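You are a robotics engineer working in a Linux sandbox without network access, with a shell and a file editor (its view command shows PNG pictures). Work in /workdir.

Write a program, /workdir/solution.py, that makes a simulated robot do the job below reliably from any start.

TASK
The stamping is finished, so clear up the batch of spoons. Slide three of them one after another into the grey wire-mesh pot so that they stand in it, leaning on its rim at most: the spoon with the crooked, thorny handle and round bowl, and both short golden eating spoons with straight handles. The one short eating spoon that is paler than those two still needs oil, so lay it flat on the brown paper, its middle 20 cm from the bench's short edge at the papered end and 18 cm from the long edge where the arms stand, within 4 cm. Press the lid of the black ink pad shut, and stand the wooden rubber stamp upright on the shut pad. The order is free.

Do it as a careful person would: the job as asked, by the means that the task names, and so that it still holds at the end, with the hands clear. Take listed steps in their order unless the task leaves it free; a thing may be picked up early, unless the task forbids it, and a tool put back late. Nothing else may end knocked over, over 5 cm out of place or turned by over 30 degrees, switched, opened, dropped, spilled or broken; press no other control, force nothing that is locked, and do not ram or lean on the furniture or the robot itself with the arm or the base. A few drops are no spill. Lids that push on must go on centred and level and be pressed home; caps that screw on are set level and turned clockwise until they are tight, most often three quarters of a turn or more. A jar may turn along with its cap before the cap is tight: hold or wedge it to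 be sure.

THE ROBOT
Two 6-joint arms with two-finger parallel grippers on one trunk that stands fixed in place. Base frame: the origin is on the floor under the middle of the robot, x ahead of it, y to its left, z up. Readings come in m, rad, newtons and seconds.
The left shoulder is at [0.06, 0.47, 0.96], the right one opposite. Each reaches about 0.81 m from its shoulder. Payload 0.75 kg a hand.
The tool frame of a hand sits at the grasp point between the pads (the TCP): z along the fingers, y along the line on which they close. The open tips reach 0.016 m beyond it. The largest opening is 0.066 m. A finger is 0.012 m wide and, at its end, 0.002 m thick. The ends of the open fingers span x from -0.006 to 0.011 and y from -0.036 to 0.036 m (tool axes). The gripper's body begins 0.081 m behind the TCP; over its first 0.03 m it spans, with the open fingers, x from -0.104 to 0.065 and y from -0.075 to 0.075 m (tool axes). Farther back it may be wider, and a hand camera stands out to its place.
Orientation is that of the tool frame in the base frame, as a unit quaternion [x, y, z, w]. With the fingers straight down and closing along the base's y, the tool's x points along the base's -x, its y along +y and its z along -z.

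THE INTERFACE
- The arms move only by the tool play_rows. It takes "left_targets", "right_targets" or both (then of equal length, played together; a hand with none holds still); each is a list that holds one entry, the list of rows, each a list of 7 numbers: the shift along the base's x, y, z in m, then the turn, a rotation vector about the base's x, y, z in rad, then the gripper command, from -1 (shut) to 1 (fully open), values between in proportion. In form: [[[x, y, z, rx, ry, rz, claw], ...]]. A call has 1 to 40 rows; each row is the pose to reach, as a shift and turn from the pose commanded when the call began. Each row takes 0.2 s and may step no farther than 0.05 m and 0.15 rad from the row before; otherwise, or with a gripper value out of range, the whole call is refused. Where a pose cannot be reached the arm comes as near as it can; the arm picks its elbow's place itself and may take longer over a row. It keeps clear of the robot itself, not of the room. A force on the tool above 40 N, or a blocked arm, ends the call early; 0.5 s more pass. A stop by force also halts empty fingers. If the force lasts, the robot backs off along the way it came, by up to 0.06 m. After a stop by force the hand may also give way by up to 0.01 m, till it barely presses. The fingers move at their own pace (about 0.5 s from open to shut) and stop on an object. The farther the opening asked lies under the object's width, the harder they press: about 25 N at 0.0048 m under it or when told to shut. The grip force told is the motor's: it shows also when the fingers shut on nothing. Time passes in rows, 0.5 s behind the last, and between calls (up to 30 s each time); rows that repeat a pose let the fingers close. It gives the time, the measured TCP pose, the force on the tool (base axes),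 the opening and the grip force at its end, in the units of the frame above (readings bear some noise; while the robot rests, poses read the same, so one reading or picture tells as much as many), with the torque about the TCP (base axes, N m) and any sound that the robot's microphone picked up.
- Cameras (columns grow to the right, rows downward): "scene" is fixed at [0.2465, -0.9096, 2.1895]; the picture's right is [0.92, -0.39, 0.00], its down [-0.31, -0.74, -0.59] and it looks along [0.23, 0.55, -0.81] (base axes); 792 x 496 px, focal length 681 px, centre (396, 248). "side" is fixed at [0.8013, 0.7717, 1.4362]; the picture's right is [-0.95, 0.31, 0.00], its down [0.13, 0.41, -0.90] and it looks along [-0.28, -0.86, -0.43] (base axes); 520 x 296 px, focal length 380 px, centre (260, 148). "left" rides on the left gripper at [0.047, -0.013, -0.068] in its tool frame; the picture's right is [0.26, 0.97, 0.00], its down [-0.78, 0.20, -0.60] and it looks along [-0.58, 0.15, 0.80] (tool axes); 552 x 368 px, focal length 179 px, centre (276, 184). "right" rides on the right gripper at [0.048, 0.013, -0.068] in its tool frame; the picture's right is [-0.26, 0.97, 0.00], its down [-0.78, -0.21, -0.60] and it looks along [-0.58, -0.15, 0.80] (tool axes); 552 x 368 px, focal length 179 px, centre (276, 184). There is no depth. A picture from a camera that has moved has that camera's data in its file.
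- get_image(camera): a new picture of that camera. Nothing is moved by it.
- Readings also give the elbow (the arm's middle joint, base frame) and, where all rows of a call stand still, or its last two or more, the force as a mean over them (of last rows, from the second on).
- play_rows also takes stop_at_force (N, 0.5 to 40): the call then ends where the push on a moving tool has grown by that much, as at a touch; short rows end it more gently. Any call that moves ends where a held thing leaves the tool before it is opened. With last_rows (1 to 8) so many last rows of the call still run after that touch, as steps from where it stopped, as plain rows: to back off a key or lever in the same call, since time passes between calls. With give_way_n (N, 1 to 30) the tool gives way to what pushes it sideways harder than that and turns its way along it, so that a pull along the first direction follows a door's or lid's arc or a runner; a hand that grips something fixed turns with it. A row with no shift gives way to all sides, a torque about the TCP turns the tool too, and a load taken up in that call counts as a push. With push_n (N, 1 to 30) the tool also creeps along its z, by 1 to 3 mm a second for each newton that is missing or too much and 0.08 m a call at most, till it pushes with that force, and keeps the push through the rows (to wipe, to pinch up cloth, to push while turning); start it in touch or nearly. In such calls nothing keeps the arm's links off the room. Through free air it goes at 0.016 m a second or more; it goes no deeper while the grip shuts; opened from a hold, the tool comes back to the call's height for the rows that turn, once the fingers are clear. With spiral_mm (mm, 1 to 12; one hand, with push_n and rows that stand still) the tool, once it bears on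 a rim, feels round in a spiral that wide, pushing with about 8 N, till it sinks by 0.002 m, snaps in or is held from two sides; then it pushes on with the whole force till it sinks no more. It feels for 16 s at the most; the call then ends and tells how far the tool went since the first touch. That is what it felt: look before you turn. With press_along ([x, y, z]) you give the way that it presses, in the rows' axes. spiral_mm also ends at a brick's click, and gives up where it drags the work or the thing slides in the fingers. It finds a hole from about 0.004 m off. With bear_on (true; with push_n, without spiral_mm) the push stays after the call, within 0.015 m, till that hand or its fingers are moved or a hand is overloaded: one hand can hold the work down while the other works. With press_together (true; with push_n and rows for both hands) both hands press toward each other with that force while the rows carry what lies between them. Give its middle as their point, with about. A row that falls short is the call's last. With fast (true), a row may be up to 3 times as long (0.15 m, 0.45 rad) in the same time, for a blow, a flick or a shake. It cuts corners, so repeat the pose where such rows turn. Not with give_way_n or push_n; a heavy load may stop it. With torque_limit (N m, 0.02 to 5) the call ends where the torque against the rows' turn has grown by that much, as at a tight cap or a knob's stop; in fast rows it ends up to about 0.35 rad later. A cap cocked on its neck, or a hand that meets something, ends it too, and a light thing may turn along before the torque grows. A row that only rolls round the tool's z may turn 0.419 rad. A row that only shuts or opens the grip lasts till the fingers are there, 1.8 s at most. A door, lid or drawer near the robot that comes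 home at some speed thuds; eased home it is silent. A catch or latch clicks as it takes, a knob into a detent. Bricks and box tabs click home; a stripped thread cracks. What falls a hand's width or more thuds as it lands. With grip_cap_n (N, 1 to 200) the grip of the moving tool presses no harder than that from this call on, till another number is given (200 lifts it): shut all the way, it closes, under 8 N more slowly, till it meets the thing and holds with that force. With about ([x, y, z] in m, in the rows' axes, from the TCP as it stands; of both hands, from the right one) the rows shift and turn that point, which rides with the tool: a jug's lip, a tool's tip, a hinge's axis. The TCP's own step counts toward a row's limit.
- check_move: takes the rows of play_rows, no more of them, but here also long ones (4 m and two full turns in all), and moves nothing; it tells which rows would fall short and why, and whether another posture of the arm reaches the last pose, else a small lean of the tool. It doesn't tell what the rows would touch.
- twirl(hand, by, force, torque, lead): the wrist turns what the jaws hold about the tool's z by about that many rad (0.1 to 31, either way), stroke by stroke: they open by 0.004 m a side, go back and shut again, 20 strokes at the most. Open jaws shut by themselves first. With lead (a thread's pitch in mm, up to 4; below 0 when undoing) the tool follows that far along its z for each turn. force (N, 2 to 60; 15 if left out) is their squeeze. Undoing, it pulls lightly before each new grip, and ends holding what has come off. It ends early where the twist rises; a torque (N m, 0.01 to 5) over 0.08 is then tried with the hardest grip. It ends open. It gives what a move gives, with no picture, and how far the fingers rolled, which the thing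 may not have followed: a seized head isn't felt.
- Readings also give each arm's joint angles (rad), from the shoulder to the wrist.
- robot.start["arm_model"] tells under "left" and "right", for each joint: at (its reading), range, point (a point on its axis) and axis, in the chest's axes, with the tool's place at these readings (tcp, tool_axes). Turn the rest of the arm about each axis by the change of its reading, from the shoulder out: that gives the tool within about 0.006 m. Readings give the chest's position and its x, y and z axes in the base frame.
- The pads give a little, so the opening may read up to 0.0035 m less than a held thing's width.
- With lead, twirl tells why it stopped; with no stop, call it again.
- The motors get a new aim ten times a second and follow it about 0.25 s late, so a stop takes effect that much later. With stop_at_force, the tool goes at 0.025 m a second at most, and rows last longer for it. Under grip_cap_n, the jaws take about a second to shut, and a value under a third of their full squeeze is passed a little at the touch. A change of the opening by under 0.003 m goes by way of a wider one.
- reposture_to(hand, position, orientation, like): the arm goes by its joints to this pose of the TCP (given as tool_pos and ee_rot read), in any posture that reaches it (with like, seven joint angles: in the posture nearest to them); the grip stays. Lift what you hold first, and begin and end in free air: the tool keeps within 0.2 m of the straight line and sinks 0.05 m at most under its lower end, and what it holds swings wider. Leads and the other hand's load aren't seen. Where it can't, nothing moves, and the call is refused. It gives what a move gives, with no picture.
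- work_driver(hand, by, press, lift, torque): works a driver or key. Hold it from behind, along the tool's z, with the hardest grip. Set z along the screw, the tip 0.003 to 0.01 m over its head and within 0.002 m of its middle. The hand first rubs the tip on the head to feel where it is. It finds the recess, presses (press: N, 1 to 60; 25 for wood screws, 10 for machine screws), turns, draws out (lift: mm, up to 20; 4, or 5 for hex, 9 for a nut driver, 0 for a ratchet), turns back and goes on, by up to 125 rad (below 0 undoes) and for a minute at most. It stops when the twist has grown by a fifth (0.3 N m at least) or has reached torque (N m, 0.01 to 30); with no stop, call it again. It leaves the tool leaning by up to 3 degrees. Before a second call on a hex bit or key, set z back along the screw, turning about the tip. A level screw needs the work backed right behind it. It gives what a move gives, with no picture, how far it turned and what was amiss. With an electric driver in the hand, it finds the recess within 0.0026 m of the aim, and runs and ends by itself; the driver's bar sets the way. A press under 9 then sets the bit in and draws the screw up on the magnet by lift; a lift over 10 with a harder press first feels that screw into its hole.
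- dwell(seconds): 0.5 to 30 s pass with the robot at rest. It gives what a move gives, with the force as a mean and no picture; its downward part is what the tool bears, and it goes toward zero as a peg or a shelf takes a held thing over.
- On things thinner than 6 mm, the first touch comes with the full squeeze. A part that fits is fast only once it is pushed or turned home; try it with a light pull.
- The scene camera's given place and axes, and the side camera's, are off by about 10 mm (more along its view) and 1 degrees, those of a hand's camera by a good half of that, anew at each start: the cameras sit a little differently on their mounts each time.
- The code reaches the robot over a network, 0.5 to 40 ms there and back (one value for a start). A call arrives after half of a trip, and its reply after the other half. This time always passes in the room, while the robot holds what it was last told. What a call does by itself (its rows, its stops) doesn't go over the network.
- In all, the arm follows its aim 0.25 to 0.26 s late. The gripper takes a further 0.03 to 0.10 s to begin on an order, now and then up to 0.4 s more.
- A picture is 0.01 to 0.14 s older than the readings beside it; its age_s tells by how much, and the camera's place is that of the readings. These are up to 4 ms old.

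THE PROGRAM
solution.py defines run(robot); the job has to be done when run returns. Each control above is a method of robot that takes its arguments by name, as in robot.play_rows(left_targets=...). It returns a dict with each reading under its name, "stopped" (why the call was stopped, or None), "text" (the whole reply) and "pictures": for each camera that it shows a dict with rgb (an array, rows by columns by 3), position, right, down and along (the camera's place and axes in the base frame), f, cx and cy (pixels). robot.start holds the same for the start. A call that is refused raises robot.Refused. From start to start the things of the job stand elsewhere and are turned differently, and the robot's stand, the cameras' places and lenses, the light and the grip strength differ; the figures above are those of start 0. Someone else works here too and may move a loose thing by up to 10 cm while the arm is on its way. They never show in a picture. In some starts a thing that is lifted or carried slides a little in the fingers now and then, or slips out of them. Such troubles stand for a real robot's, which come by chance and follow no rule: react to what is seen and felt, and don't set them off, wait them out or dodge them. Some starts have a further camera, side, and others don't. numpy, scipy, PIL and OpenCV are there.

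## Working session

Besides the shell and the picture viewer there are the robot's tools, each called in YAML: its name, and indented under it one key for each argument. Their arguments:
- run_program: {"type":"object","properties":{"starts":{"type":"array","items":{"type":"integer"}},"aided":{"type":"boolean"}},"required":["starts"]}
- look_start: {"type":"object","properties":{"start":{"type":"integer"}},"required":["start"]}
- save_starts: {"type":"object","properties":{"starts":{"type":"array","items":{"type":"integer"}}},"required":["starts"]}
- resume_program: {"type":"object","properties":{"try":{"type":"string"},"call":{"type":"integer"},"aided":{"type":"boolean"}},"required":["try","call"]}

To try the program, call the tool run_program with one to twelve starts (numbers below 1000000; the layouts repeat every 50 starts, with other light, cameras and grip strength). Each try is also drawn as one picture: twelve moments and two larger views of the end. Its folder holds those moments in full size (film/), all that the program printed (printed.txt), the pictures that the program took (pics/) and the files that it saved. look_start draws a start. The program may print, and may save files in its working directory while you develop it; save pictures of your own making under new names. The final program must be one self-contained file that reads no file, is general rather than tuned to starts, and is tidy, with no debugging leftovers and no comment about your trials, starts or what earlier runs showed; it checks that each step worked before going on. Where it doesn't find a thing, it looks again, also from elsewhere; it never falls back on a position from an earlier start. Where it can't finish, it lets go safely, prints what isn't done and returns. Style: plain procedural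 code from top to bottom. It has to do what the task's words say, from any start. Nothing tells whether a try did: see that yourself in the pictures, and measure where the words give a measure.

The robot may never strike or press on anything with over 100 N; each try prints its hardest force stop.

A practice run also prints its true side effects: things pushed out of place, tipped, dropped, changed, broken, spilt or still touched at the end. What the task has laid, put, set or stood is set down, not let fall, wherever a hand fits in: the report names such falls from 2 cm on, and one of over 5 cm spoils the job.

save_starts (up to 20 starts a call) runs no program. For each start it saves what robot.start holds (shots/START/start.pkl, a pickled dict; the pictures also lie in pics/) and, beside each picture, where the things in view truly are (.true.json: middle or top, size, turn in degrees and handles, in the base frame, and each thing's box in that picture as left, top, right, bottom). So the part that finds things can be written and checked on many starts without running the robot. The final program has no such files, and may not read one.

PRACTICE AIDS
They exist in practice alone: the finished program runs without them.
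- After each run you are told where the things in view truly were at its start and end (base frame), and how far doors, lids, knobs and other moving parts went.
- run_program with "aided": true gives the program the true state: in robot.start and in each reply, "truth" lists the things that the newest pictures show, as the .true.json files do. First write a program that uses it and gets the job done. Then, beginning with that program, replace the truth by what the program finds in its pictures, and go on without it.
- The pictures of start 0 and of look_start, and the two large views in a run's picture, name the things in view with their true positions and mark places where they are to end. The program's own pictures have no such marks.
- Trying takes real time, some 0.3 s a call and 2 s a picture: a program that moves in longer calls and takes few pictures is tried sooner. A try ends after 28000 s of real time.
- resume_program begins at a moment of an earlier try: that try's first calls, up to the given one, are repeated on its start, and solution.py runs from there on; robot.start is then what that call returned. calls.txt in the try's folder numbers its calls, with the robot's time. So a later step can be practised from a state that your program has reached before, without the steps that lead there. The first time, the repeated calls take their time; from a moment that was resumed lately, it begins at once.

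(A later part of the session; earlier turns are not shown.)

```bash
cd /workdir/dev; cat parts/10_head.py parts/20_camera.py
```

```text
"""Clear up the spoons, shut the ink pad and stand the stamp on it.

The hands first calibrate themselves against the texture of the bench top. All things are then
found by fitting their shapes to the pictures, and each step is planned for reach and clearance,
carried out and checked. Lengths are in metres, angles in radians, places in the base frame.
"""
import itertools

import cv2
import numpy as np
from scipy.optimize import minimize
from scipy.spatial.distance import cdist
from scipy.spatial.transform import Rotation

HANDS = ("right", "left")
BENCH_Z = 0.88
UP = np.array([0.0, 0.0, 1.0])
OPEN_GAP = 0.066
TIP = 0.016                     # how far the fingertips reach beyond the TCP
PINCH = np.array([0.0035, 0.0, 0.009])      # where in the tool frame the pads hold a small thing

ARM = {}                        # per hand: geometry, calibration and what it was last told
STATE = {"tries": 0}            # the robot, its newest readings, the fixed camera and the bench map
WORLD = {}                      # the things as last seen


class Trouble(Exception):
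    """A step did not work out; the main loop looks again and decides anew."""


# ---------------------------------------------------------------- geometry

def rot_z(a):
    c, s = np.cos(a), np.sin(a)
    return np.array([[c, -s, 0.0], [s, c, 0.0], [0.0, 0.0, 1.0]])


def rot_y(a):
    c, s = np.cos(a), np.sin(a)
    return np.array([[c, 0.0, s], [0.0, 1.0, 0.0], [-s, 0.0, c]])


def rot_x(a):
    c, s = np.cos(a), np.sin(a)
    return np.array([[1.0, 0.0, 0.0], [0.0, c, -s], [0.0, s, c]])


def rot_vec(v):
    return cv2.Rodrigues(np.asarray(v, float))[0]


def turn_between(a, b):
    """The rotation vector that takes the axes a to the axes b."""
    return Rotation.from_matrix(b @ a.T).as_rotvec()


def wrap(a):
    return (a + np.pi) % (2 * np.pi) - np.pi


def length(v):
    return np.linalg.norm(v, axis=-1)


def heading(a):
    return np.array([np.cos(a), np.sin(a), 0.0])


def on_bench(xy, height=0.0):
    return np.array([xy[0], xy[1], BENCH_Z + height])


def tool_axes(azimuth, tilt, roll=0.0):
    """Fingers down, tilted so that they point toward the azimuth, then rolled about themselves."""
    return rot_z(azimuth) @ rot_y(np.pi - tilt) @ rot_z(roll)


def robust_fit(residuals, guess, expected, spread, scales):
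    """Gauss-Newton fit of x near expected +- spread; residuals beyond each scale in turn count less."""
    x = np.array(guess, float)
    for scale in scales:
        r = residuals(x)
        jac = np.stack([(residuals(x + 1e-5 * e) - r).ravel() / 1e-5 for e in np.eye(len(x))], 1)
        weight = np.repeat(1 / (1 + (length(r) / scale) ** 2) ** 2, r.shape[1]) / scale ** 2
        normal = jac.T @ (jac * weight[:, None]) + np.diag(1 / spread ** 2)
        x -= np.linalg.solve(normal, jac.T @ (weight * r.ravel()) + (x - expected) / spread ** 2)
    return x


def evolve(worths, low, high, tries, rounds):
    """Search a box at random, then breed the best finds; worths rates many points. Gives the best worth and point."""
    random = np.random.default_rng(STATE["tries"])
    points = random.uniform(low, high, (tries, len(low)))
    values = worths(points)
    keep = np.argsort(-values)[:24]
    points, values = points[keep], values[keep]
    for _ in range(rounds):
        leads = points[np.argsort(-values)[random.integers(4, size=len(keep))]]
        steps = 0.6 * (leads - points + random.permutation(points) - random.permutation(points))
        trials = np.clip(points + steps * (random.random(points.shape) < 0.8), low, high)
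        new = worths(trials)
        points[new > values] = trials[new > values]
        values = np.maximum(values, new)
    return values.max(), points[values.argmax()]


def best_of(worth, low, high, tries):
    return evolve(lambda points: np.array([worth(x) for x in points]), low, high, tries, tries // 24)


# ---------------------------------------------------------------- kinematics

JOINTS = [0, 1, 3, 4, 5, 6]     # the readings list a dummy joint in third place


def set_up_arms(start):
    for hand in HANDS:
        model = start["arm_model"][hand]
        point = np.array(model["point"])
        upper = point[3] - point[1]
        ARM[hand] = {
            "shoulder": point[1] + start["chest position"],
            "mirror": np.sign(model["axis"][0][2]),
            "upper": length(upper),
            "bend": np.arcsin(np.cross(UP, upper) @ model["axis"][1] / length(upper)) - model["at"][1],
            "fore": length(point[5] - point[3]),
            "tool": length(model["tcp"] - point[5]),
            "range": np.array(model["range"])[JOINTS],
            "offset": np.zeros(6),          # true joint angles less their readings
            "slack": np.zeros(6),           # where in its friction band each joint stands, -1 to 1
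            "sag": np.zeros(6),             # the middle of that band: commands less readings
            "grip": 1.0,
            "held": None,
        }
        ARM[hand]["told"] = np.array(start[hand + "_joint angles"])[JOINTS]


def arm_chain(hand, q):
    """Elbow, wrist, TCP and tool axes at the joint angles q."""
    arm = ARM[hand]
    waist = rot_z(arm["mirror"] * q[0])
    forearm = waist @ rot_y(q[1] + q[2])
    axes = forearm @ rot_z(arm["mirror"] * q[3]) @ rot_y(q[4]) @ rot_z(arm["mirror"] * q[5])
    elbow = arm["shoulder"] + arm["upper"] * (waist @ rot_y(q[1] + arm["bend"])[:, 2])
    wrist = elbow + arm["fore"] * forearm[:, 2]
    return elbow, wrist, wrist + arm["tool"] * axes[:, 2], axes


def forward(hand, q):
    return arm_chain(hand, q)[2:]


def inverse(hand, place, axes, spare=1.0):
    """Joint angles for a tool pose (elbow up, wrist bent down), or None if no spare reach is left."""
    arm = ARM[hand]
    w = place - arm["tool"] * axes[:, 2] - arm["shoulder"]
    cos_elbow = (w @ w - arm["upper"] ** 2 - arm["fore"] ** 2) / (2 * arm["upper"] * arm["fore"])
    if abs(cos_elbow) > 0.98 - 0.03 * spare:
        return None
    elbow = np.arccos(cos_elbow)
    azimuth = np.arctan2(w[1], w[0])
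    lean = np.arctan2(np.hypot(w[0], w[1]), w[2]) - np.arctan2(
        arm["fore"] * np.sin(elbow), arm["upper"] + arm["fore"] * cos_elbow)
    m = (rot_z(azimuth) @ rot_y(lean + elbow)).T @ axes
    q = np.array([azimuth, lean - arm["bend"], elbow + arm["bend"], np.arctan2(m[1, 2], m[0, 2]),
                  np.arccos(np.clip(m[2, 2], -1, 1)), np.arctan2(m[2, 1], -m[2, 0])])
    q[[0, 3, 5]] *= arm["mirror"]
    reading = q - arm["offset"]
    to_limit = min((reading - arm["range"][:, 0]).min(), (arm["range"][:, 1] - reading).min())
    return q if min(to_limit, q[4] - 0.2, 2.8 - abs(q[3])) > 0.04 + 0.1 * spare else None


def other_hand(hand):
    return HANDS[1 - HANDS.index(hand)]


def read_joints(hand):
    return np.array(STATE["readings"][hand + "_joint angles"])[JOINTS]


def joints(hand):
    return read_joints(hand) + ARM[hand]["offset"]


def tool_pose(hand):
    return forward(hand, joints(hand))


def finger_gap(hand):
    return STATE["readings"][hand + "_finger_gap"]


# ---------------------------------------------------------------- cameras

CELL = 0.002                    # the grid on which pictures of the bench top are compared
GRID = np.stack(np.meshgrid(np.arange(0.16, 0.96, CELL), np.arange(-0.56, 0.68, CELL), indexing="ij"), -1)


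def make_view(camera, picture):
    """A picture with its camera's data and the arms' readings."""
    axes = np.array([picture["right"], picture["down"], picture["along"]], float).T
    view = {"camera": camera, "rgb": np.ascontiguousarray(picture["rgb"][..., :3]), "f": picture["f"],
            "centre": np.array([picture["cx"], picture["cy"]]), "place": np.array(picture["position"], float),
            "axes": Rotation.from_matrix(axes).as_matrix(),
            "arms": {hand: (read_joints(hand), finger_gap(hand)) for hand in HANDS}}
    if camera in HANDS:
        view["joints"], view["gap"] = view["arms"][camera]
    return view


def place_view(view, correction):
    """The view with its camera where the joint offsets, or the fixed camera's shift and turn, put it."""
    if view["camera"] in HANDS:
        place, axes = forward(view["camera"], view["joints"] + correction)
        mount_place, mount_axes = ARM[view["camera"]]["mount"]
        return dict(view, place=place + axes @ mount_place, axes=axes @ mount_axes)
    return dict(view, **shifted(STATE["scene given"], correction))


def shifted(camera, change):
    return {"place": camera["place"] + change[:3], "axes": rot_vec(change[3:]) @ camera["axes"]}


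def project(view, points):
    """Pixel coordinates of points; those behind the camera land far outside the picture."""
    local = (points - view["place"]) @ view["axes"]
    depth = local[..., 2:]
    return np.where(depth > 0.005, view["centre"] + view["f"] * local[..., :2] / np.maximum(depth, 0.005), -9e3)


def back_project(view, pixels, z=BENCH_Z):
    rays = np.c_[(pixels - view["centre"]) / view["f"], np.ones(len(pixels))] @ view["axes"].T
    return view["place"] + rays * ((z - view["place"][2]) / rays[:, 2:])


def sample(image, pixels):
    """Interpolated values of an image at pixel coordinates of any shape; zero outside it."""
    flat = (pixels.reshape(-1, 2) - 0.5).astype(np.float32)
    block = np.zeros((-(-len(flat) // 1024) * 1024, 2), np.float32)
    block[:len(flat)] = flat
    values = cv2.remap(image, block.reshape(-1, 1024, 2), None, cv2.INTER_LINEAR)
    return values.reshape(len(block), -1)[:len(flat)].reshape(pixels.shape[:-1] + image.shape[2:])


def blur(image, sigma):
    return cv2.GaussianBlur(image, (0, 0), sigma)


def grow(mask, size):
    return cv2.dilate(mask.astype(np.uint8), np.ones((size, size), np.uint8)) > 0


def plane(cells, height=0.0):
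    return np.dstack([cells, np.full(cells.shape[:2], BENCH_Z + height)])


# ---------------------------------------------------------------- calibration

def finger_edges(gap):
    """The fingers' outer, end and inner edges that a hand's camera sees, as pairs of tool points."""
    edges = []
    for side in (-1, 1):
        y = side * gap / 2
        near, far = (0.0085, y, 0.0162), (-0.0012, y, 0.0162)
        three = [((0.0085, y + side * 0.0022, 0.0162), (0.0148, y + side * 0.0147, -0.0138)),
                 (far, near), ((-0.0187, y + side * 0.0047, -0.0338), far)]
        edges += [edge[::side] for edge in three]
    return np.array(edges)


def edge_normals(ends):
    along = ends[..., 1, :] - ends[..., 0, :]
    return np.stack([along[..., 1], -along[..., 0]], -1) / length(along)[..., None]


def calibrate_mount(hand, views):
    """Find where the camera sits on the hand from the outline of the open fingers."""
    place, axes = forward(hand, views[0]["joints"])
    given = dict(views[0], place=axes.T @ (views[0]["place"] - place), axes=axes.T @ views[0]["axes"])
    grey = np.max([view["rgb"].mean(2) for view in views], 0).astype(np.float32)
    edges = finger_edges(views[0]["gap"])
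    which = np.repeat(np.arange(6), [14, 3, 14] * 2)
    share = np.concatenate([np.linspace(0.15, 0.85, n) for n in [14, 3, 14] * 2])[:, None]
    points = edges[which, 0] * (1 - share) + edges[which, 1] * share

    outward = edge_normals(project(given, edges))[which]
    shifts = np.array(list(itertools.product(np.arange(-0.018, 0.019, 0.0015), repeat=3)))
    pixels = project(given, points - shifts[:, None])
    soft = np.clip(blur(grey, 1.5), 40, 100)
    contrast = (sample(soft, pixels + 3 * outward) - sample(soft, pixels - 3 * outward)).mean(1)
    change = np.r_[shifts[contrast.argmax()], 0, 0, 0]

    for reach in (6, 3):
        camera = dict(given, **shifted(given, change))
        outward = edge_normals(project(camera, edges))[which][:, None]
        across = project(camera, points)[:, None] + np.arange(-reach, reach, 0.25)[:, None] * outward
        step = sample(grey, across + 0.75 * outward) - sample(grey, across - 0.75 * outward)
        found = across[np.arange(len(points)), step.argmax(1)]

        def misses(x):
            ends = project(dict(given, **shifted(given, x)), edges)
            return ((found - ends[which, 0]) * edge_normals(ends)[which]).sum(1, keepdims=True)

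        change = robust_fit(misses, change, 0, np.repeat([0.01, 0.007], 3), (4, 2, 1, 1, 0.6, 0.6))
    if np.median(abs(misses(change))) > 1:
        raise Trouble("the fingers of the %s hand were not found in its pictures" % hand)
    mount = shifted(given, change)
    ARM[hand]["mount"] = mount["place"], mount["axes"]


def finger_mask(view):
    """Where in a hand's picture its own fingers are."""
    mount_place, mount_axes = ARM[view["camera"]]["mount"]
    ends = project(dict(view, place=mount_place, axes=mount_axes), finger_edges(view["gap"]))
    wedges = np.zeros(view["rgb"].shape[:2], np.uint8)
    for side, three in zip((-1, 1), (ends[:3], ends[3:])):
        outer, _, inner = three[:, ::side]
        corners = [outer[0] + 12 * (outer[1] - outer[0]), outer[0], inner[1], inner[1] + 12 * (inner[0] - inner[1])]
        cv2.fillPoly(wedges, [np.int32(corners)], 1)
    below = np.arange(len(wedges))[:, None] > ends[..., 1].min() + 25
    dark = view["rgb"].max(2) < 90
    return grow(wedges, 7) | grow(dark & below & grow(wedges, 91), 5)


def bench_texture(view):
    """The fine pattern of the bench top on the grid, and how far each cell can be trusted."""
    points = plane(GRID)
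    pixels = project(view, points)
    height = view["place"][2] - BENCH_Z
    grey = np.log(view["rgb"].astype(np.float32).mean(2) + 8)
    grey = blur(grey, np.clip(0.4 * CELL * view["f"] / height, 0.3, 1.5))
    usable = ~grow(view["rgb"].max(2) < 65, 5)
    if view["camera"] in HANDS:
        usable &= ~finger_mask(view)
    distance = length(points - view["place"])
    seen = ((sample(usable.astype(np.float32), pixels) > 0.99) & (distance < 2.6 * height)).astype(np.float32)
    flat = sample(grey, pixels) * seen
    fine, coarse = (blur(flat, s) / (blur(seen, s) + 1e-4) for s in (0.8, 4))
    footprint = distance ** 2 / height / view["f"]
    return np.tanh((fine - coarse) / 0.04) * seen, seen / (1 + (footprint / 0.003) ** 2).astype(np.float32)


def match_patches(texture, reference, reach, half, stride):
    """Pairs of places on the grid at which two textures show the same patch of bench."""
    (pattern, trust), (other, other_trust) = texture, reference
    size = 2 * half + 1
    shared = cv2.blur(((trust > 0) & grow(other_trust > 0, reach)).astype(np.float32), (size, size)) > 0.9
    padded = np.pad(other, reach + half)
    here, there = [], []
    for i, j in np.argwhere(shared[half:-half:stride, half:-half:stride]) * stride + half:
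        patch = pattern[i - half:i + half + 1, j - half:j + half + 1]
        fit = cv2.matchTemplate(padded[i:i + size + 2 * reach, j:j + size + 2 * reach], patch, cv2.TM_CCOEFF_NORMED)
        a, b = np.unravel_index(fit.argmax(), fit.shape)
        if fit[a, b] > 0.45 and 0 < min(a, b) and max(a, b) < 2 * reach:
            lines = fit[a - 1:a + 2, b], fit[a, b - 1:b + 2]
            part = [(v[0] - v[2]) / min(2 * (v[0] - 2 * v[1] + v[2]), -1e-6) for v in lines]
            here.append(GRID[i, j])
            there.append(GRID[i, j] + (np.array([a, b]) + part - reach) * CELL)
    lift = np.full((len(here), 1), BENCH_Z)
    return np.c_[np.reshape(here, (-1, 2)), lift], np.c_[np.reshape(there, (-1, 2)), lift]


def consistent(here, there):
    """Those pairs of places that agree on one mapping of the bench's plane."""
    if len(here) >= 12:
        agree = cv2.findHomography(here[:, :2], there[:, :2], cv2.RANSAC, 0.003, maxIters=5000)[1]
        if agree is not None and agree.sum() >= 12:
            return here[agree.ravel() > 0], there[agree.ravel() > 0]
    return here[:0], there[:0]


OFFSET_SPREAD = np.array([0.01, 0.012, 0.02, 0.025, 0.035, 0.04])    # how far off the joints' readings may be
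PLAY = np.array([0.002, 0.002, 0.003, 0.005, 0.005, 0.005])             # and how much that varies between poses


def calibrate_arms(scene, hand_views):
    """Find the joint offsets of both arms and the fixed camera's true pose, and map the bench top."""
    STATE["scene given"] = {"place": scene["place"], "axes": scene["axes"]}
    views = [scene] + hand_views
    spread = np.r_[OFFSET_SPREAD, OFFSET_SPREAD, [0.012] * 3, [0.015] * 3, np.tile(PLAY, len(hand_views))]
    fix = np.zeros(len(spread))

    def placed(x):
        x = x.reshape(-1, 6)
        return [place_view(scene, x[2])] + [place_view(view, x[HANDS.index(view["camera"])] + play)
                                            for view, play in zip(hand_views, x[3:])]

    def misses(x):
        now = placed(x)
        return np.vstack([back_project(now[i], a) - back_project(now[j], b) for i, a, j, b in links])[:, :2]

    for reach, half, stride, scales in ((40, 14, 14, (0.05, 0.02, 0.01, 0.005, 0.003)),
                                        (6, 12, 12, (0.005, 0.003, 0.002)), (3, 10, 10, (0.002, 0.0015, 0.001))):
        now = placed(fix)
        textures = [bench_texture(view) for view in now]
        links = []
        for j, i in itertools.combinations(range(len(views)), 2):
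            here, there = consistent(*match_patches(textures[i], textures[j], reach, half, stride))
            few = slice(None, None, len(here) // 60 + 1)
            if len(here):
                links.append((i, project(now[i], here[few]), j, project(now[j], there[few])))
        for hand in HANDS:
            if sum(len(a) for i, a, _, _ in links if views[i]["camera"] == hand) < 50:
                raise Trouble("the %s hand could not be calibrated on the bench top" % hand)
        fix = robust_fit(misses, fix, 0, spread, scales)
    for hand, offset in zip(HANDS, fix.reshape(-1, 6)):
        ARM[hand]["offset"] = ARM[hand]["usual offset"] = offset
    STATE["scene fix"] = fix[12:18]
    views = placed(fix)
    patterns, trusts = np.array([bench_texture(view) for view in views]).transpose(1, 0, 2, 3)
    STATE["map"] = (patterns * trusts).sum(0) / (trusts.sum(0) + 0.2), trusts.sum(0)
    return views


def register(view):
    """Line a hand's picture up with the bench map, which also trims that arm's offsets where it now is."""
    arm = ARM[view["camera"]]
    view = place_view(view, arm["offset"])
    here, there = consistent(*match_patches(bench_texture(view), STATE["map"], 4, 9, 6))
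    if len(here) >= 25:
        pixels = project(view, here)
        arm["offset"] = robust_fit(lambda x: (back_project(place_view(view, x), pixels) - there)[:, :2],
                                   arm["offset"], arm["usual offset"], PLAY, (0.003, 0.002, 0.0015))
    return place_view(view, arm["offset"])
```

```bash
cd /workdir/dev; cat parts/25_shapes.py parts/30_move.py parts/35_survey.py
```

```text
# ---------------------------------------------------------------- shapes

# A thing is a dict with its kind, place and axes. The origin is on its underside, and x points to a spoon's
# bowl, to the ink pad's hinge and along the stamp's block. Spoon outlines are rows of x, lower y, upper y in mm.
OUTLINE = {
    "eating spoon": np.array([
        (-86, -3, 3), (-83, -7, 7), (-77, -8.5, 8.5), (-60, -8.2, 8.2), (-40, -7, 7), (0, -5, 5), (18, -4.5, 4.5),
        (24, -7, 7), (31, -12, 12), (40, -17, 17), (50, -19.7, 19.7), (60, -20, 20), (70, -18, 18),
        (78, -13.5, 13.5), (83, -8, 8), (86, -2, 2)]) / 1000,
    "thorn spoon": np.array([
        (-104, 3, 8), (-95, -2, 9), (-80, -4, 6), (-66, -5, 3), (-49, -5, 2), (-41, -5, 7), (-33, -4, 7),
        (-26, -4, 2), (-17, -2, 3), (-7, 2, 10), (2, 5, 15), (8, 5, 13), (14, 4, 9), (23, 1, 7), (31, -5, 7),
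        (39, -4, 6), (46, -10, 10), (56, -20, 20), (66, -25, 25), (77, -27, 27), (88, -25, 25), (97, -18, 18),
        (102, -10, 10), (104, -3, 3)]) / 1000,
}
PROFILE = {     # rows of x, lower z, upper z
    "eating spoon": np.array([(-86, 1, 8), (20, 1, 9), (50, 2, 13), (70, 4, 13), (86, 9, 12)]) / 1000,
    "thorn spoon": np.array([(-104, 1, 12), (35, 1, 13), (65, 2, 18), (90, 5, 18), (104, 13, 17)]) / 1000,
}
SPOON_MIDDLE = {"eating spoon": 0.006, "thorn spoon": 0.008}      # height of the spoon's long axis
POT_RADIUS, POT_HEIGHT, POT_FLOOR = 0.039, 0.097, 0.004
PAD_HALF = np.array([0.034, 0.053])
PAD_HEIGHT, SHUT_HEIGHT = 0.014, 0.017
HINGE = np.array([0.037, 0.0, 0.009])
LID_LENGTH = 0.072
STAMP_BALL, BALL_RADIUS = 0.062, 0.016
BOTTLE_RADIUS = 0.046


def carried(thing, points):
    """Points, or spheres with their radius last, from a thing's own frame into the base frame."""
    points = np.array(points, float)
    points[..., :3] = thing["place"] + points[..., :3] @ thing["axes"].T
    return points


def ring(radius, z, count):
    angle = np.arange(count) * 2 * np.pi / count
    return np.c_[radius * np.cos(angle), radius * np.sin(angle), np.full(count, z)]


def spheres(points, radius):
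    return np.c_[np.reshape(points, (-1, 3)), np.full(np.size(points) // 3, radius)]


def edges_at(table, x):
    return np.interp(x, table[:, 0], table[:, 1]), np.interp(x, table[:, 0], table[:, 2])


def spoon_spheres(kind):
    balls = []
    for x in np.arange(OUTLINE[kind][0, 0] + 0.005, OUTLINE[kind][-1, 0], 0.01):
        low, high = edges_at(OUTLINE[kind], x)
        spare = max((high - low) / 2 - 0.007, 0)
        for y in np.linspace(-spare, spare, int(spare / 0.007 + 1.75)) if spare > 0.002 else [0]:
            balls.append((x, (low + high) / 2 + y, SPOON_MIDDLE[kind], 0.007))
    return np.array(balls)


def lid_point(angle, along, across=0.0, above=0.0):
    """A point of the lid in the pad's frame: along from the hinge, above its middle plane on the outer side."""
    return HINGE + rot_y(angle) @ np.array([-along, across, above + 0.003])


def lid_spheres(angle):
    return spheres([lid_point(angle, a, b) for a in (0.012, 0.028, 0.044, 0.056, 0.067)
                    for b in np.linspace(-0.05, 0.05, 11)], 0.005)


SPHERES = {
    "eating spoon": spoon_spheres("eating spoon"),
    "thorn spoon": spoon_spheres("thorn spoon"),
    "pot": np.vstack([spheres(ring(POT_RADIUS, POT_HEIGHT - 0.001, 40), 0.002)]
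                     + [spheres(ring(POT_RADIUS, z, 20), 0.002) for z in np.arange(0.01, 0.09, 0.015)]),
    "pad": spheres(list(itertools.product((-0.027, -0.009, 0.009, 0.027), np.linspace(-0.046, 0.046, 7), [0.008])), 0.009),
    "stamp": np.array([(0, 0, STAMP_BALL, BALL_RADIUS), (0, 0, 0.035, 0.012), (-0.02, 0, 0.01, 0.015),
                       (0, 0, 0.01, 0.015), (0.02, 0, 0.01, 0.015)]),
    "bottle": np.vstack([spheres([(0, 0, z) for z in np.arange(0.02, 0.13, 0.025)], BOTTLE_RADIUS + 0.003),
                         spheres([(0, 0, 0.165)] + [(x, 0, 0.195) for x in np.arange(-0.02, 0.1, 0.02)], 0.022)]),
}


def spheres_of(thing):
    own = SPHERES[thing["kind"]]
    return carried(thing, np.vstack([own, lid_spheres(thing["lid"])]) if thing["kind"] == "pad" else own)


def thing_spheres(*left_out):
    """The spheres of all that stands on the bench."""
    held = [ARM[hand]["held"]["thing"] for hand in HANDS if ARM[hand]["held"]]
    return np.vstack([spheres_of(thing) for thing in WORLD.values()
                      if not any(thing is other for other in (*left_out, *held))])


# The gripper in its tool frame, in mm. A finger's y counts from the face of its pad.
FINGER = np.array([(3.5, 2, 11, 5), (3, 3.5, 3, 6.5), (-2, 6, -8, 7), (8, 6, -8, 7), (-6, 9, -20, 8.5), (9, 9, -20, 8.5),
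                   (-10, 11, -35, 10.5), (11, 11, -35, 10.5), (-14, 12, -52, 13), (14, 12, -52, 13)]) / 1000
BODY = np.array([(0, -58, -84, 23), (0, -32, -84, 25), (0, 0, -92, 34), (0, 32, -84, 25), (0, 58, -84, 23),
                 (46, -10, -82, 18), (46, 10, -82, 18), (-20, 0, -115, 33), (-68, 0, -113, 30), (-95, 0, -113, 30),
                 (0, 0, -150, 38), (0, 0, -190, 40), (0, 0, -225, 38)]) / 1000


def gripper_spheres(place, axes, gap):
    finger = FINGER + (0, gap / 2, 0, 0)
    return carried({"place": place, "axes": axes}, np.vstack([finger, finger * (1, -1, 1, 1), BODY]))


def arm_spheres(hand, q, gap):
    """The fingers, then the gripper's body and the forearm."""
    elbow, wrist, place, axes = arm_chain(hand, q)
    return np.vstack([gripper_spheres(place, axes, gap), spheres(np.linspace(wrist, elbow, 7)[1:], 0.045)])


def in_hand(held, place, axes):
    """The held thing as it lies when the tool has this pose."""
    return dict(held["thing"], place=place + axes @ held["place"], axes=axes @ held["axes"])


def hold_of(thing, place, axes):
    return {"thing": thing, "place": axes.T @ (thing["place"] - place), "axes": axes.T @ thing["axes"]}


def tool_for(held, place, axes):
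    """The tool pose that gives the held thing this pose."""
    tool = axes @ held["axes"].T
    return place - tool @ held["place"], tool


def near(these, those, reach):
    """Those of the first spheres that come within reach of the box round the second."""
    low, high = (those[:, :3] - those[:, 3:]).min(0), (those[:, :3] + those[:, 3:]).max(0)
    return these[np.maximum(low - these[:, :3], these[:, :3] - high).max(1) < these[:, 3] + reach]


def room_between(these, those, most=0.05):
    those = near(those, these, most)
    these = near(these, those, most) if len(those) else those
    return min(most, (cdist(these[:, :3], those[:, :3]) - these[:, 3:] - those[:, 3]).min(initial=most))


def height_of(balls):
    return (balls[:, 2] - balls[:, 3]).min() - BENCH_Z


def loaded_spheres(hand, q, gap):
    held = ARM[hand]["held"]
    return np.vstack([arm_spheres(hand, q, gap)] + ([spheres_of(in_hand(held, *forward(hand, q)))] if held else []))


def travel_room(hand, q, gap, obstacles):
    """How far the arm and its load are from the things and from the low clutter on the bench."""
    balls = loaded_spheres(hand, q, gap)
    return min(room_between(balls, obstacles), 0.4 * (height_of(balls) - 0.015))


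# ---------------------------------------------------------------- moving

FRICTION = np.array([0.0025, 0.018, 0.01, 0.004, 0.005, 0.003])    # how far each joint trails its command


def steps_between(hand, a, b, shift, turn):
    """Joint angles from a (left out) to b, in steps that move the tool by shift and turn at most."""
    for count in itertools.count(1):
        path = np.linspace(a, b, count + 1)
        poses = [forward(hand, q) for q in path]
        if all(length(q[0] - p[0]) <= shift and np.trace(p[1].T @ q[1]) >= 1 + 2 * np.cos(turn)
               for p, q in zip(poses, poses[1:])):
            return list(path[1:])


def send(hand, commands):
    """Play joint commands as rows of tool poses."""
    arm = ARM[hand]
    commands = [q for a, b in zip([arm["told"]] + commands, commands) for q in steps_between(hand, a, b, 0.049, 0.135)]
    while commands:
        place, axes = forward(hand, arm["told"])
        rows = []
        while commands and len(rows) < 40 and (not rows or length(rows[-1][3:6]) < 1.3):
            arm["told"] = commands.pop(0)
            goal, goal_axes = forward(hand, arm["told"])
            rows.append([float(v) for v in (*(goal - place), *turn_between(axes, goal_axes), arm["grip"])])
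        reply = STATE["readings"] = STATE["robot"].play_rows(**{hand + "_targets": [rows]})
        if reply["stopped"]:
            arm["told"], arm["slack"] = read_joints(hand) + arm["sag"], np.zeros(6)
            raise Trouble("the %s arm was stopped: %s" % (hand, reply["stopped"]))


def follow(hand, path, touching=False):
    """Move through true joint angles, leading each joint by its friction and its sag."""
    arm = ARM[hand]
    commands = []
    for before, q in zip([joints(hand)] + path, path):
        arm["slack"] = np.clip(arm["slack"] + (q - before) / 0.002, -1, 1)
        commands.append(q - arm["offset"] + arm["sag"] + arm["slack"] * FRICTION)
    send(hand, commands)
    if not touching:
        arm["sag"] = arm["told"] - read_joints(hand) - arm["slack"] * FRICTION


def line_path(hand, start, goal, step):
    """Joint angles along the straight line between two tool poses, or None if it leaves the reach."""
    turn = turn_between(start[1], goal[1])
    count = int(max(length(goal[0] - start[0]), 0.25 * length(turn)) / step) + 1
    path = [inverse(hand, start[0] + share * (goal[0] - start[0]), rot_vec(share * turn) @ start[1], 0.0)
            for share in np.arange(1, count + 1) / count]
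    return None if any(q is None for q in path) else path


def glide(hand, place, axes, step=0.015, touching=False):
    """Move the tool along a straight line, by step a row."""
    path = line_path(hand, tool_pose(hand), (place, axes), step)
    if path is None:
        raise Trouble("the %s arm cannot reach its goal" % hand)
    follow(hand, path, touching)


def lower(hand, place, axes):
    """Come down to a tool pose in ever shorter moves, so that the joints' play is taken up before the last."""
    for height in (0.025, 0.009):
        glide(hand, place + height * UP, axes)
    for _ in range(3):
        glide(hand, place, axes, 0.005)
        miss = tool_pose(hand)[0] - place
        if abs(miss[2]) < 0.0018 and length(miss) < 0.004:
            break


def set_gap(hand, gap):
    ARM[hand]["grip"] = 2 * gap / OPEN_GAP - 1
    send(hand, [ARM[hand]["told"]] * 2)


def hand_spheres(hand):
    """The spheres of an arm and its load where they now are."""
    return loaded_spheres(hand, joints(hand), finger_gap(hand))


def travel(hand, goal, gap=None):
    """Go to the joint angles goal through free air, over an arch that is high enough."""
    if goal is None:
        raise Trouble("the %s arm cannot reach its goal" % hand)
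    start = joints(hand)
    obstacles = np.vstack([thing_spheres(), hand_spheres(other_hand(hand))])
    widest = max(finger_gap(hand), gap or 0)
    options = []
    for rise in np.arange(0, 0.61, 0.1):
        lift = np.array([0, rise, 0, 0, 0, 0])
        for corners in ([start, (start + goal) / 2 - lift, goal], [start, start - lift, goal - lift, goal]):
            path = [q for a, b in zip(corners, corners[1:]) if a is not b
                    for q in steps_between(hand, a, b, 0.04, 0.125)]
            room = min(travel_room(hand, q, widest, obstacles) for q in path)
            options.append((room, path))
        enough = min(0.03, *(travel_room(hand, q, widest, obstacles) - 0.002 for q in (start, goal)))
        if max(room for room, _ in options) >= enough:
            break
    room, path = max(options, key=lambda option: min(option[0], enough))
    if room < min(enough, 0.004):
        raise Trouble("no free way was found for the %s arm" % hand)
    if gap is not None:
        ARM[hand]["grip"] = 2 * gap / OPEN_GAP - 1
    follow(hand, path + [goal] * 2)


# ---------------------------------------------------------------- surveying

# Joint angles from which a hand sees the bench while all of the arm stays 0.25 m above it.
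SURVEY = {"right": np.array([(0.47, 0.34, 1.05, 0.55, 0.95, 1.89), (0.63, 0.52, 0.56, 0.46, 1.77, 0.69),
                             (1.08, 0.52, 0.53, -0.79, 2.02, -1.16), (0.57, 0.37, 0.78, -0.31, 1.69, -1.52)]),
          "left": np.array([(0.42, 0.07, 1.23, 0.32, 1.46, 0.88), (1.16, 0.53, 0.53, -0.29, 1.83, 0.78),
                            (0.38, 0.42, 0.76, -0.28, 1.52, -1.98), (0.53, 0.1, 1.19, -0.43, 1.81, -1.33)])}
REST = np.array([0.5, -0.46, 1.68, 0.0, 1.93, 0.0])


def take(camera):
    return make_view(camera, STATE["robot"].get_image(camera=camera)["pictures"][camera])


def first_survey():
    """Look the bench over from well above it and calibrate the arms and cameras on these pictures."""
    for hand in HANDS:
        follow(hand, steps_between(hand, joints(hand), REST, 0.04, 0.125))
    views = []
    for hand in HANDS:
        own = []
        for q in SURVEY[hand]:
            follow(hand, steps_between(hand, joints(hand), q, 0.04, 0.125))
            own.append(take(hand))
        follow(hand, steps_between(hand, joints(hand), REST, 0.04, 0.125))
        calibrate_mount(hand, own)
        views += own
    return [with_colours(view) for view in calibrate_arms(take("scene"), views)]


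def look(camera):
    """A new picture with its camera's calibrated pose."""
    view = take(camera)
    return with_colours(register(view) if camera in HANDS else place_view(view, STATE["scene fix"]))
```

```bash
cd /workdir/dev; cat parts/40_fit.py parts/45_find.py
```

```text
# ---------------------------------------------------------------- fitting shapes to pictures

# A skin is a list of surface points with their normals. Where a normal stands square to the line of
# sight, the point lies on the outline, and the picture must show the thing's contrast across it.

def tube_skin(rows, turns):
    """The skin of a tube along x; rows hold x, the middle's y and z, half the width and half the height."""
    way = ring(1, 0, turns)[:, :2]
    skin = []
    for a, b in zip(rows, rows[1:]):
        normal = np.c_[way @ (a - b)[1:3] + length(a[3:] * way) - length(b[3:] * way), (b[0] - a[0]) * way]
        count = int(length(b - a) / 0.011) + 1
        for share in (np.arange(count) + 0.5) / count:
            row = a + share * (b - a)
            across = row[1:3] + row[3:] ** 2 * way / length(row[3:] * way)[:, None]
            skin.append(np.c_[np.full(turns, row[0]), across, normal / length(normal)[:, None]])
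    return np.vstack(skin)


def spoon_skin(kind):
    x, low, high = OUTLINE[kind].T
    under, over = edges_at(PROFILE[kind], x)
    rows = np.c_[x, (low + high) / 2, (under + over) / 2, (high - low) / 2, (over - under) / 2]
    caps = rows[[0, -1]] * (1, 1, 1, 0.1, 0.1) + np.outer((-1, 1), (0.0005, 0, 0, 0, 0))
    return tube_skin(np.vstack([caps[0], rows, caps[1]]), 8)


def round_skin(profile, turns):
    """The skin of an upright round thing; its profile holds heights and radii in mm."""
    return tube_skin(np.array([(z, 0, 0, r, r) for z, r in profile]) / 1000, turns)[:, [1, 2, 0, 4, 5, 3]]


def box_skin(low, high):
    skin = []
    for axis in range(3):
        count = int((high[axis] - low[axis]) / 0.014) + 1
        for normal in np.roll(ring(1, 0, 12) @ rot_z(np.pi / 12), axis + 1, 1):
            points = np.tile(np.where(normal > 0, high, low), (count, 1))
            points[:, axis] = low[axis] + (np.arange(count) + 0.5) / count * (high[axis] - low[axis])
            skin.append(np.c_[points, np.tile(normal, (count, 1))])
    return np.vstack(skin)


def pad_skin(angle):
    lid = box_skin((-LID_LENGTH, -PAD_HALF[1] - 0.001, 0.002), (0, PAD_HALF[1] + 0.001, SHUT_HEIGHT - HINGE[2]))
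    lid = np.c_[HINGE + lid[:, :3] @ rot_y(angle).T, lid[:, 3:] @ rot_y(angle).T]
    return np.vstack([box_skin((*-PAD_HALF, 0.001), (*PAD_HALF, 0.011)), lid])


SKIN = {
    "eating spoon": spoon_skin("eating spoon"),
    "thorn spoon": spoon_skin("thorn spoon"),
    "pot": round_skin([(0, 36), (0.5, 38), (2, 39.3), (4, 39.5), (94, 39.5), (96, 40), (97.5, 39), (98, 37)], 20),
    "stamp": np.vstack([box_skin((-0.03, -0.0115, 0.003), (0.03, 0.0115, 0.017)), round_skin(
        [(20, 8), (32, 8), (45, 11.5), (57, 15.3), (63, 16), (69, 14.6), (74, 10.8), (77, 6), (78, 1)], 12)]),
    "bottle": round_skin([(0, 44), (1, 46), (3, 47), (24, 47), (25, 46), (135, 46), (139, 44), (160, 17)], 16),
}

# Colours are brightness, yellowness and redness, all logarithmic. Per kind: how they mix to its contrast.
COLOURS = np.array([(1 / 3, 1 / 3, 1 / 3), (0.5, 0.5, -1), (1, -1, 0)], np.float32).T
CONTRAST = {"eating spoon": (3, 5, 0), "thorn spoon": (2, 5, 0), "lifted spoon": (0.5, 6, 0), "pot": (-1.5, -6, 0),
            "stamp": (0, 2, 6), "pad": (-1.2, 0, 0), "bottle": (-2, -3, 0)}


def blot_out(view, balls):
    """Mark what these spheres hide in a view as out of sight."""
    depth = ((balls[:, :3] - view["place"]) @ view["axes"])[:, 2]
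    pixels = project(view, balls[:, :3])
    hidden = np.zeros(view["rgb"].shape[:2], np.uint8)
    for pixel, radius in zip(pixels[depth > 0.03], (view["f"] * balls[:, 3] / np.maximum(depth, 0.03))[depth > 0.03]):
        cv2.circle(hidden, (int(pixel[0]), int(pixel[1])), int(radius + 1), 1, -1)
    colours = view["colours"].copy()
    colours[hidden > 0, 3] = 0
    return dict(view, colours=colours)


def with_colours(view):
    """Add the picture's colours to a view and, as a fourth layer, where no arm is in the way."""
    colours = np.log(blur(view["rgb"].astype(np.float32), 0.7) + 12) @ COLOURS
    clear = ~finger_mask(view) if view["camera"] in HANDS else np.ones(colours.shape[:2])
    view = dict(view, colours=np.dstack([colours, clear]).astype(np.float32))
    for hand, (q, gap) in view["arms"].items():
        if hand != view["camera"]:
            upper = np.linspace(ARM[hand]["shoulder"], arm_chain(hand, q)[0], 6)
            view = blot_out(view, np.vstack([arm_spheres(hand, q + ARM[hand]["offset"], gap), spheres(upper, 0.05)]))
    return view


def outline_contrast(skin, mix, places, axes, views, span):
    """Per pose: the summed contrast along the outlines in all views, and the sum of the weights in sight."""
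    turned = axes.transpose(0, 2, 1).astype(np.float32)
    points = places[:, None].astype(np.float32) + skin[:, :3].astype(np.float32) @ turned
    normals = skin[:, 3:].astype(np.float32) @ turned
    total, seen = np.zeros((2, len(places)))
    for view in views:
        rays = points - view["place"].astype(np.float32)
        distance = length(rays)
        facing = np.einsum("ijk,ijk->ij", rays, normals) / distance
        pose, point = np.nonzero(abs(facing) < 0.45)
        grain = distance[pose, point] / view["f"]
        step = np.maximum(span, 1.2 * grain)[:, None] * normals[pose, point]
        inner, outer = (sample(view["colours"], project(view, points[pose, point] + s)) for s in (-step, step))
        weight = (np.minimum(inner[:, 3], outer[:, 3]) > 0.99) * (1 - (facing[pose, point] / 0.45) ** 2)
        weight /= 1 + (grain / 0.002) ** 2
        total += np.bincount(pose, weight * np.tanh((inner - outer)[:, :3] @ mix), len(places))
        seen += np.bincount(pose, weight, len(places))
    return total, seen


def fit_skin(skin, mix, poses, low, high, views, tries, span=0.0025):
    """The pose, out of poses(x) for x within a box, that fits the views best; gives its mean contrast, place and axes."""
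    def worths(x):
        return np.concatenate([outline_contrast(skin, mix, *poses(x[k:k + 500]), views, span)[0] for k in range(0, len(x), 500)])

    x = evolve(worths, low, high, tries, 6 * len(low))[1]
    places, axes = poses(x[None])
    total, seen = outline_contrast(skin, mix, places, axes, views, span)
    return total[0] / (seen[0] + 0.02 * len(skin)), places[0], axes[0]


def skin_of(thing):
    return pad_skin(thing["lid"]) if thing["kind"] == "pad" else SKIN[thing["kind"]]


def turns(vectors):
    return Rotation.from_rotvec(vectors).as_matrix()


def fit_standing(thing, views, shift, turn, span=0.0025):
    """The thing shifted and turned on its support so that it fits the views best, with that fit's score."""
    def poses(x):
        return thing["place"] + x * (1, 1, 0), turns(x * UP) @ thing["axes"]

    box = np.array([shift, shift, turn])
    score, place, axes = fit_skin(skin_of(thing), CONTRAST[thing["kind"]], poses, -box, box, views, 200, span)
    return dict(thing, place=place, axes=axes, score=score)


def fit_lid(pad, views):
    angles = np.arange(0, np.pi, 0.035)
    totals = [outline_contrast(pad_skin(angle), CONTRAST["pad"], pad["place"][None], pad["axes"][None], views, 0.0025)[0][0]
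              for angle in angles]
    return dict(pad, lid=angles[np.argmax(totals)])


def fit_in_hand(hand, views, slip):
    """The held thing where it fits the views best, within slip times what the fingers allow it."""
    place, axes = tool_pose(hand)
    thing = in_hand(ARM[hand]["held"], place, axes)
    pivot = place + axes @ PINCH

    def poses(x):
        turn = turns(x[:, 3:] @ axes.T)
        return pivot + x[:, :3] @ axes.T + turn @ (thing["place"] - pivot), turn @ thing["axes"]

    box = np.array([0.03 * slip, 0.004, 0.003 + 0.01 * slip, 0.4, 0.8 * slip, 0.15 + 0.2 * slip])
    mix = CONTRAST["stamp" if thing["kind"] == "stamp" else "lifted spoon"]
    score, place, axes = fit_skin(skin_of(thing), mix, poses, -box, box, views, int(3000 * slip))
    return dict(thing, place=place, axes=axes, score=score)


def fit_in_pot(spoon, views):
    """The spoon where it fits the views best with its handle's end in the pot and its stem within the rim."""
    end = OUTLINE[spoon["kind"]][0]
    end = np.array([end[0], end[1:].mean(), SPOON_MIDDLE[spoon["kind"]]])

    def poses(x):
        foot, top = (v * 0.036 / np.maximum(length(v), 1)[:, None] for v in (x[:, :2], x[:, 2:4]))
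        over = top - foot
        angles = np.c_[np.arctan2(over[:, 1], over[:, 0]), -np.arctan2(POT_HEIGHT - x[:, 4], length(over))]
        axes = Rotation.from_euler("ZYX", np.c_[angles, x[:, 5] - angles[:, 0]]).as_matrix()
        return WORLD["pot"]["place"] + np.c_[foot, x[:, 4]] - axes @ end, axes

    low, high = [-1, -1, -1, -1, POT_FLOOR, -np.pi], [1, 1, 1, 1, 0.03, np.pi]
    score, place, axes = fit_skin(SKIN[spoon["kind"]], CONTRAST["lifted spoon"], poses, low, high, views, 6000, 0.003)
    return dict(spoon, place=place, axes=axes, score=score)


# ---------------------------------------------------------------- finding the things

def mosaic(views):
    """The bench's colours from above, with each picture's brightness and tint evened out."""
    points = plane(GRID, 0.007)
    layers = np.array([sample(view["colours"], project(view, points)) for view in views])
    grains = np.array([length(points - view["place"]) ** 2 / (view["place"][2] - BENCH_Z) / view["f"] for view in views])
    weights = (layers[..., 3] > 0.99) / (1 + (grains / 0.0025) ** 4)
    merged = STATE.get("mosaic", np.zeros(GRID.shape[:2] + (3,)))
    for _ in range(2):
        for layer, weight in zip(layers, weights):
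            sharp = weight > 0.05 * weight.max()
            bright = sharp & (layer[..., 0] >= np.median(layer[sharp, 0])) & (merged[..., 0] > -0.3)
            layer[..., :3] -= np.median((layer[..., :3] - merged)[bright], 0)
        merged = (layers[..., :3] * weights[..., None]).sum(0) / (weights.sum(0)[..., None] + 1e-9)
    return merged.astype(np.float32)


def find_corner(colours):
    """Where the bench's near long edge meets its short edge at the right; the paper overhangs that edge."""
    light = blur(np.clip(colours[..., 0], -0.7, 0), 1)
    row = (light[4:] - light[:-4])[:, GRID[0, :, 1] > -0.2].mean(1).argmax() + 2
    strip = light[row + 4:row + 20]
    sides = [cv2.blur(strip, (n, 1), anchor=(a, 0)) for n in (3, 25) for a in (0, n - 1)]
    return GRID[row, np.median(sides[0] - sides[1] + sides[2] - sides[3], 0).argmax()]


def footprint(kind, yaw, half=60):
    """A mask of what the thing covers of the bench, on the grid."""
    if kind in OUTLINE:
        outline = np.vstack([OUTLINE[kind][:, [0, 1]], OUTLINE[kind][::-1, [0, 2]]])
    elif kind == "pot":
        outline = ring(POT_RADIUS, 0, 24)[:, :2]
    else:
        outline = np.array([(1, 1), (1, -1), (-1, -1), (-1, 1)]) * (PAD_HALF if kind == "pad" else (0.03, 0.012))
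    cells = outline @ rot_z(yaw)[:2, :2].T / CELL + half
    return cv2.fillPoly(np.zeros((2 * half + 1,) * 2, np.uint8), [np.int32(16 * cells[:, ::-1])], 1, shift=4)


def candidates(kind, colours, allowed, count):
    """The things of a kind whose footprints best match the mosaic."""
    evidence = np.clip(colours @ np.array(CONTRAST[kind], np.float32), -2.5, 2.5)
    yaws = np.arange(0, {"pot": 0.01, "pad": np.pi, "stamp": np.pi}.get(kind, 2 * np.pi), 0.08)
    fits = []
    for yaw in yaws:
        inside = footprint(kind, yaw).astype(np.float32)
        rim = inside - blur(inside, 2.5)
        fits.append(cv2.filter2D(evidence, -1, rim / abs(rim).sum()) * allowed)
    fits = np.array(fits)
    found = []
    for _ in range(count):
        k, i, j = np.unravel_index(fits.argmax(), fits.shape)
        found.append({"kind": kind, "place": on_bench(GRID[i, j]), "axes": rot_z(yaws[k]), "lid": 0.0, "score": fits[k, i, j]})
        fits[np.ix_(abs(wrap(yaws - yaws[k])) < 0.6, abs(np.arange(fits.shape[1]) - i) < 12, abs(np.arange(fits.shape[2]) - j) < 12)] = 0
    return found
```

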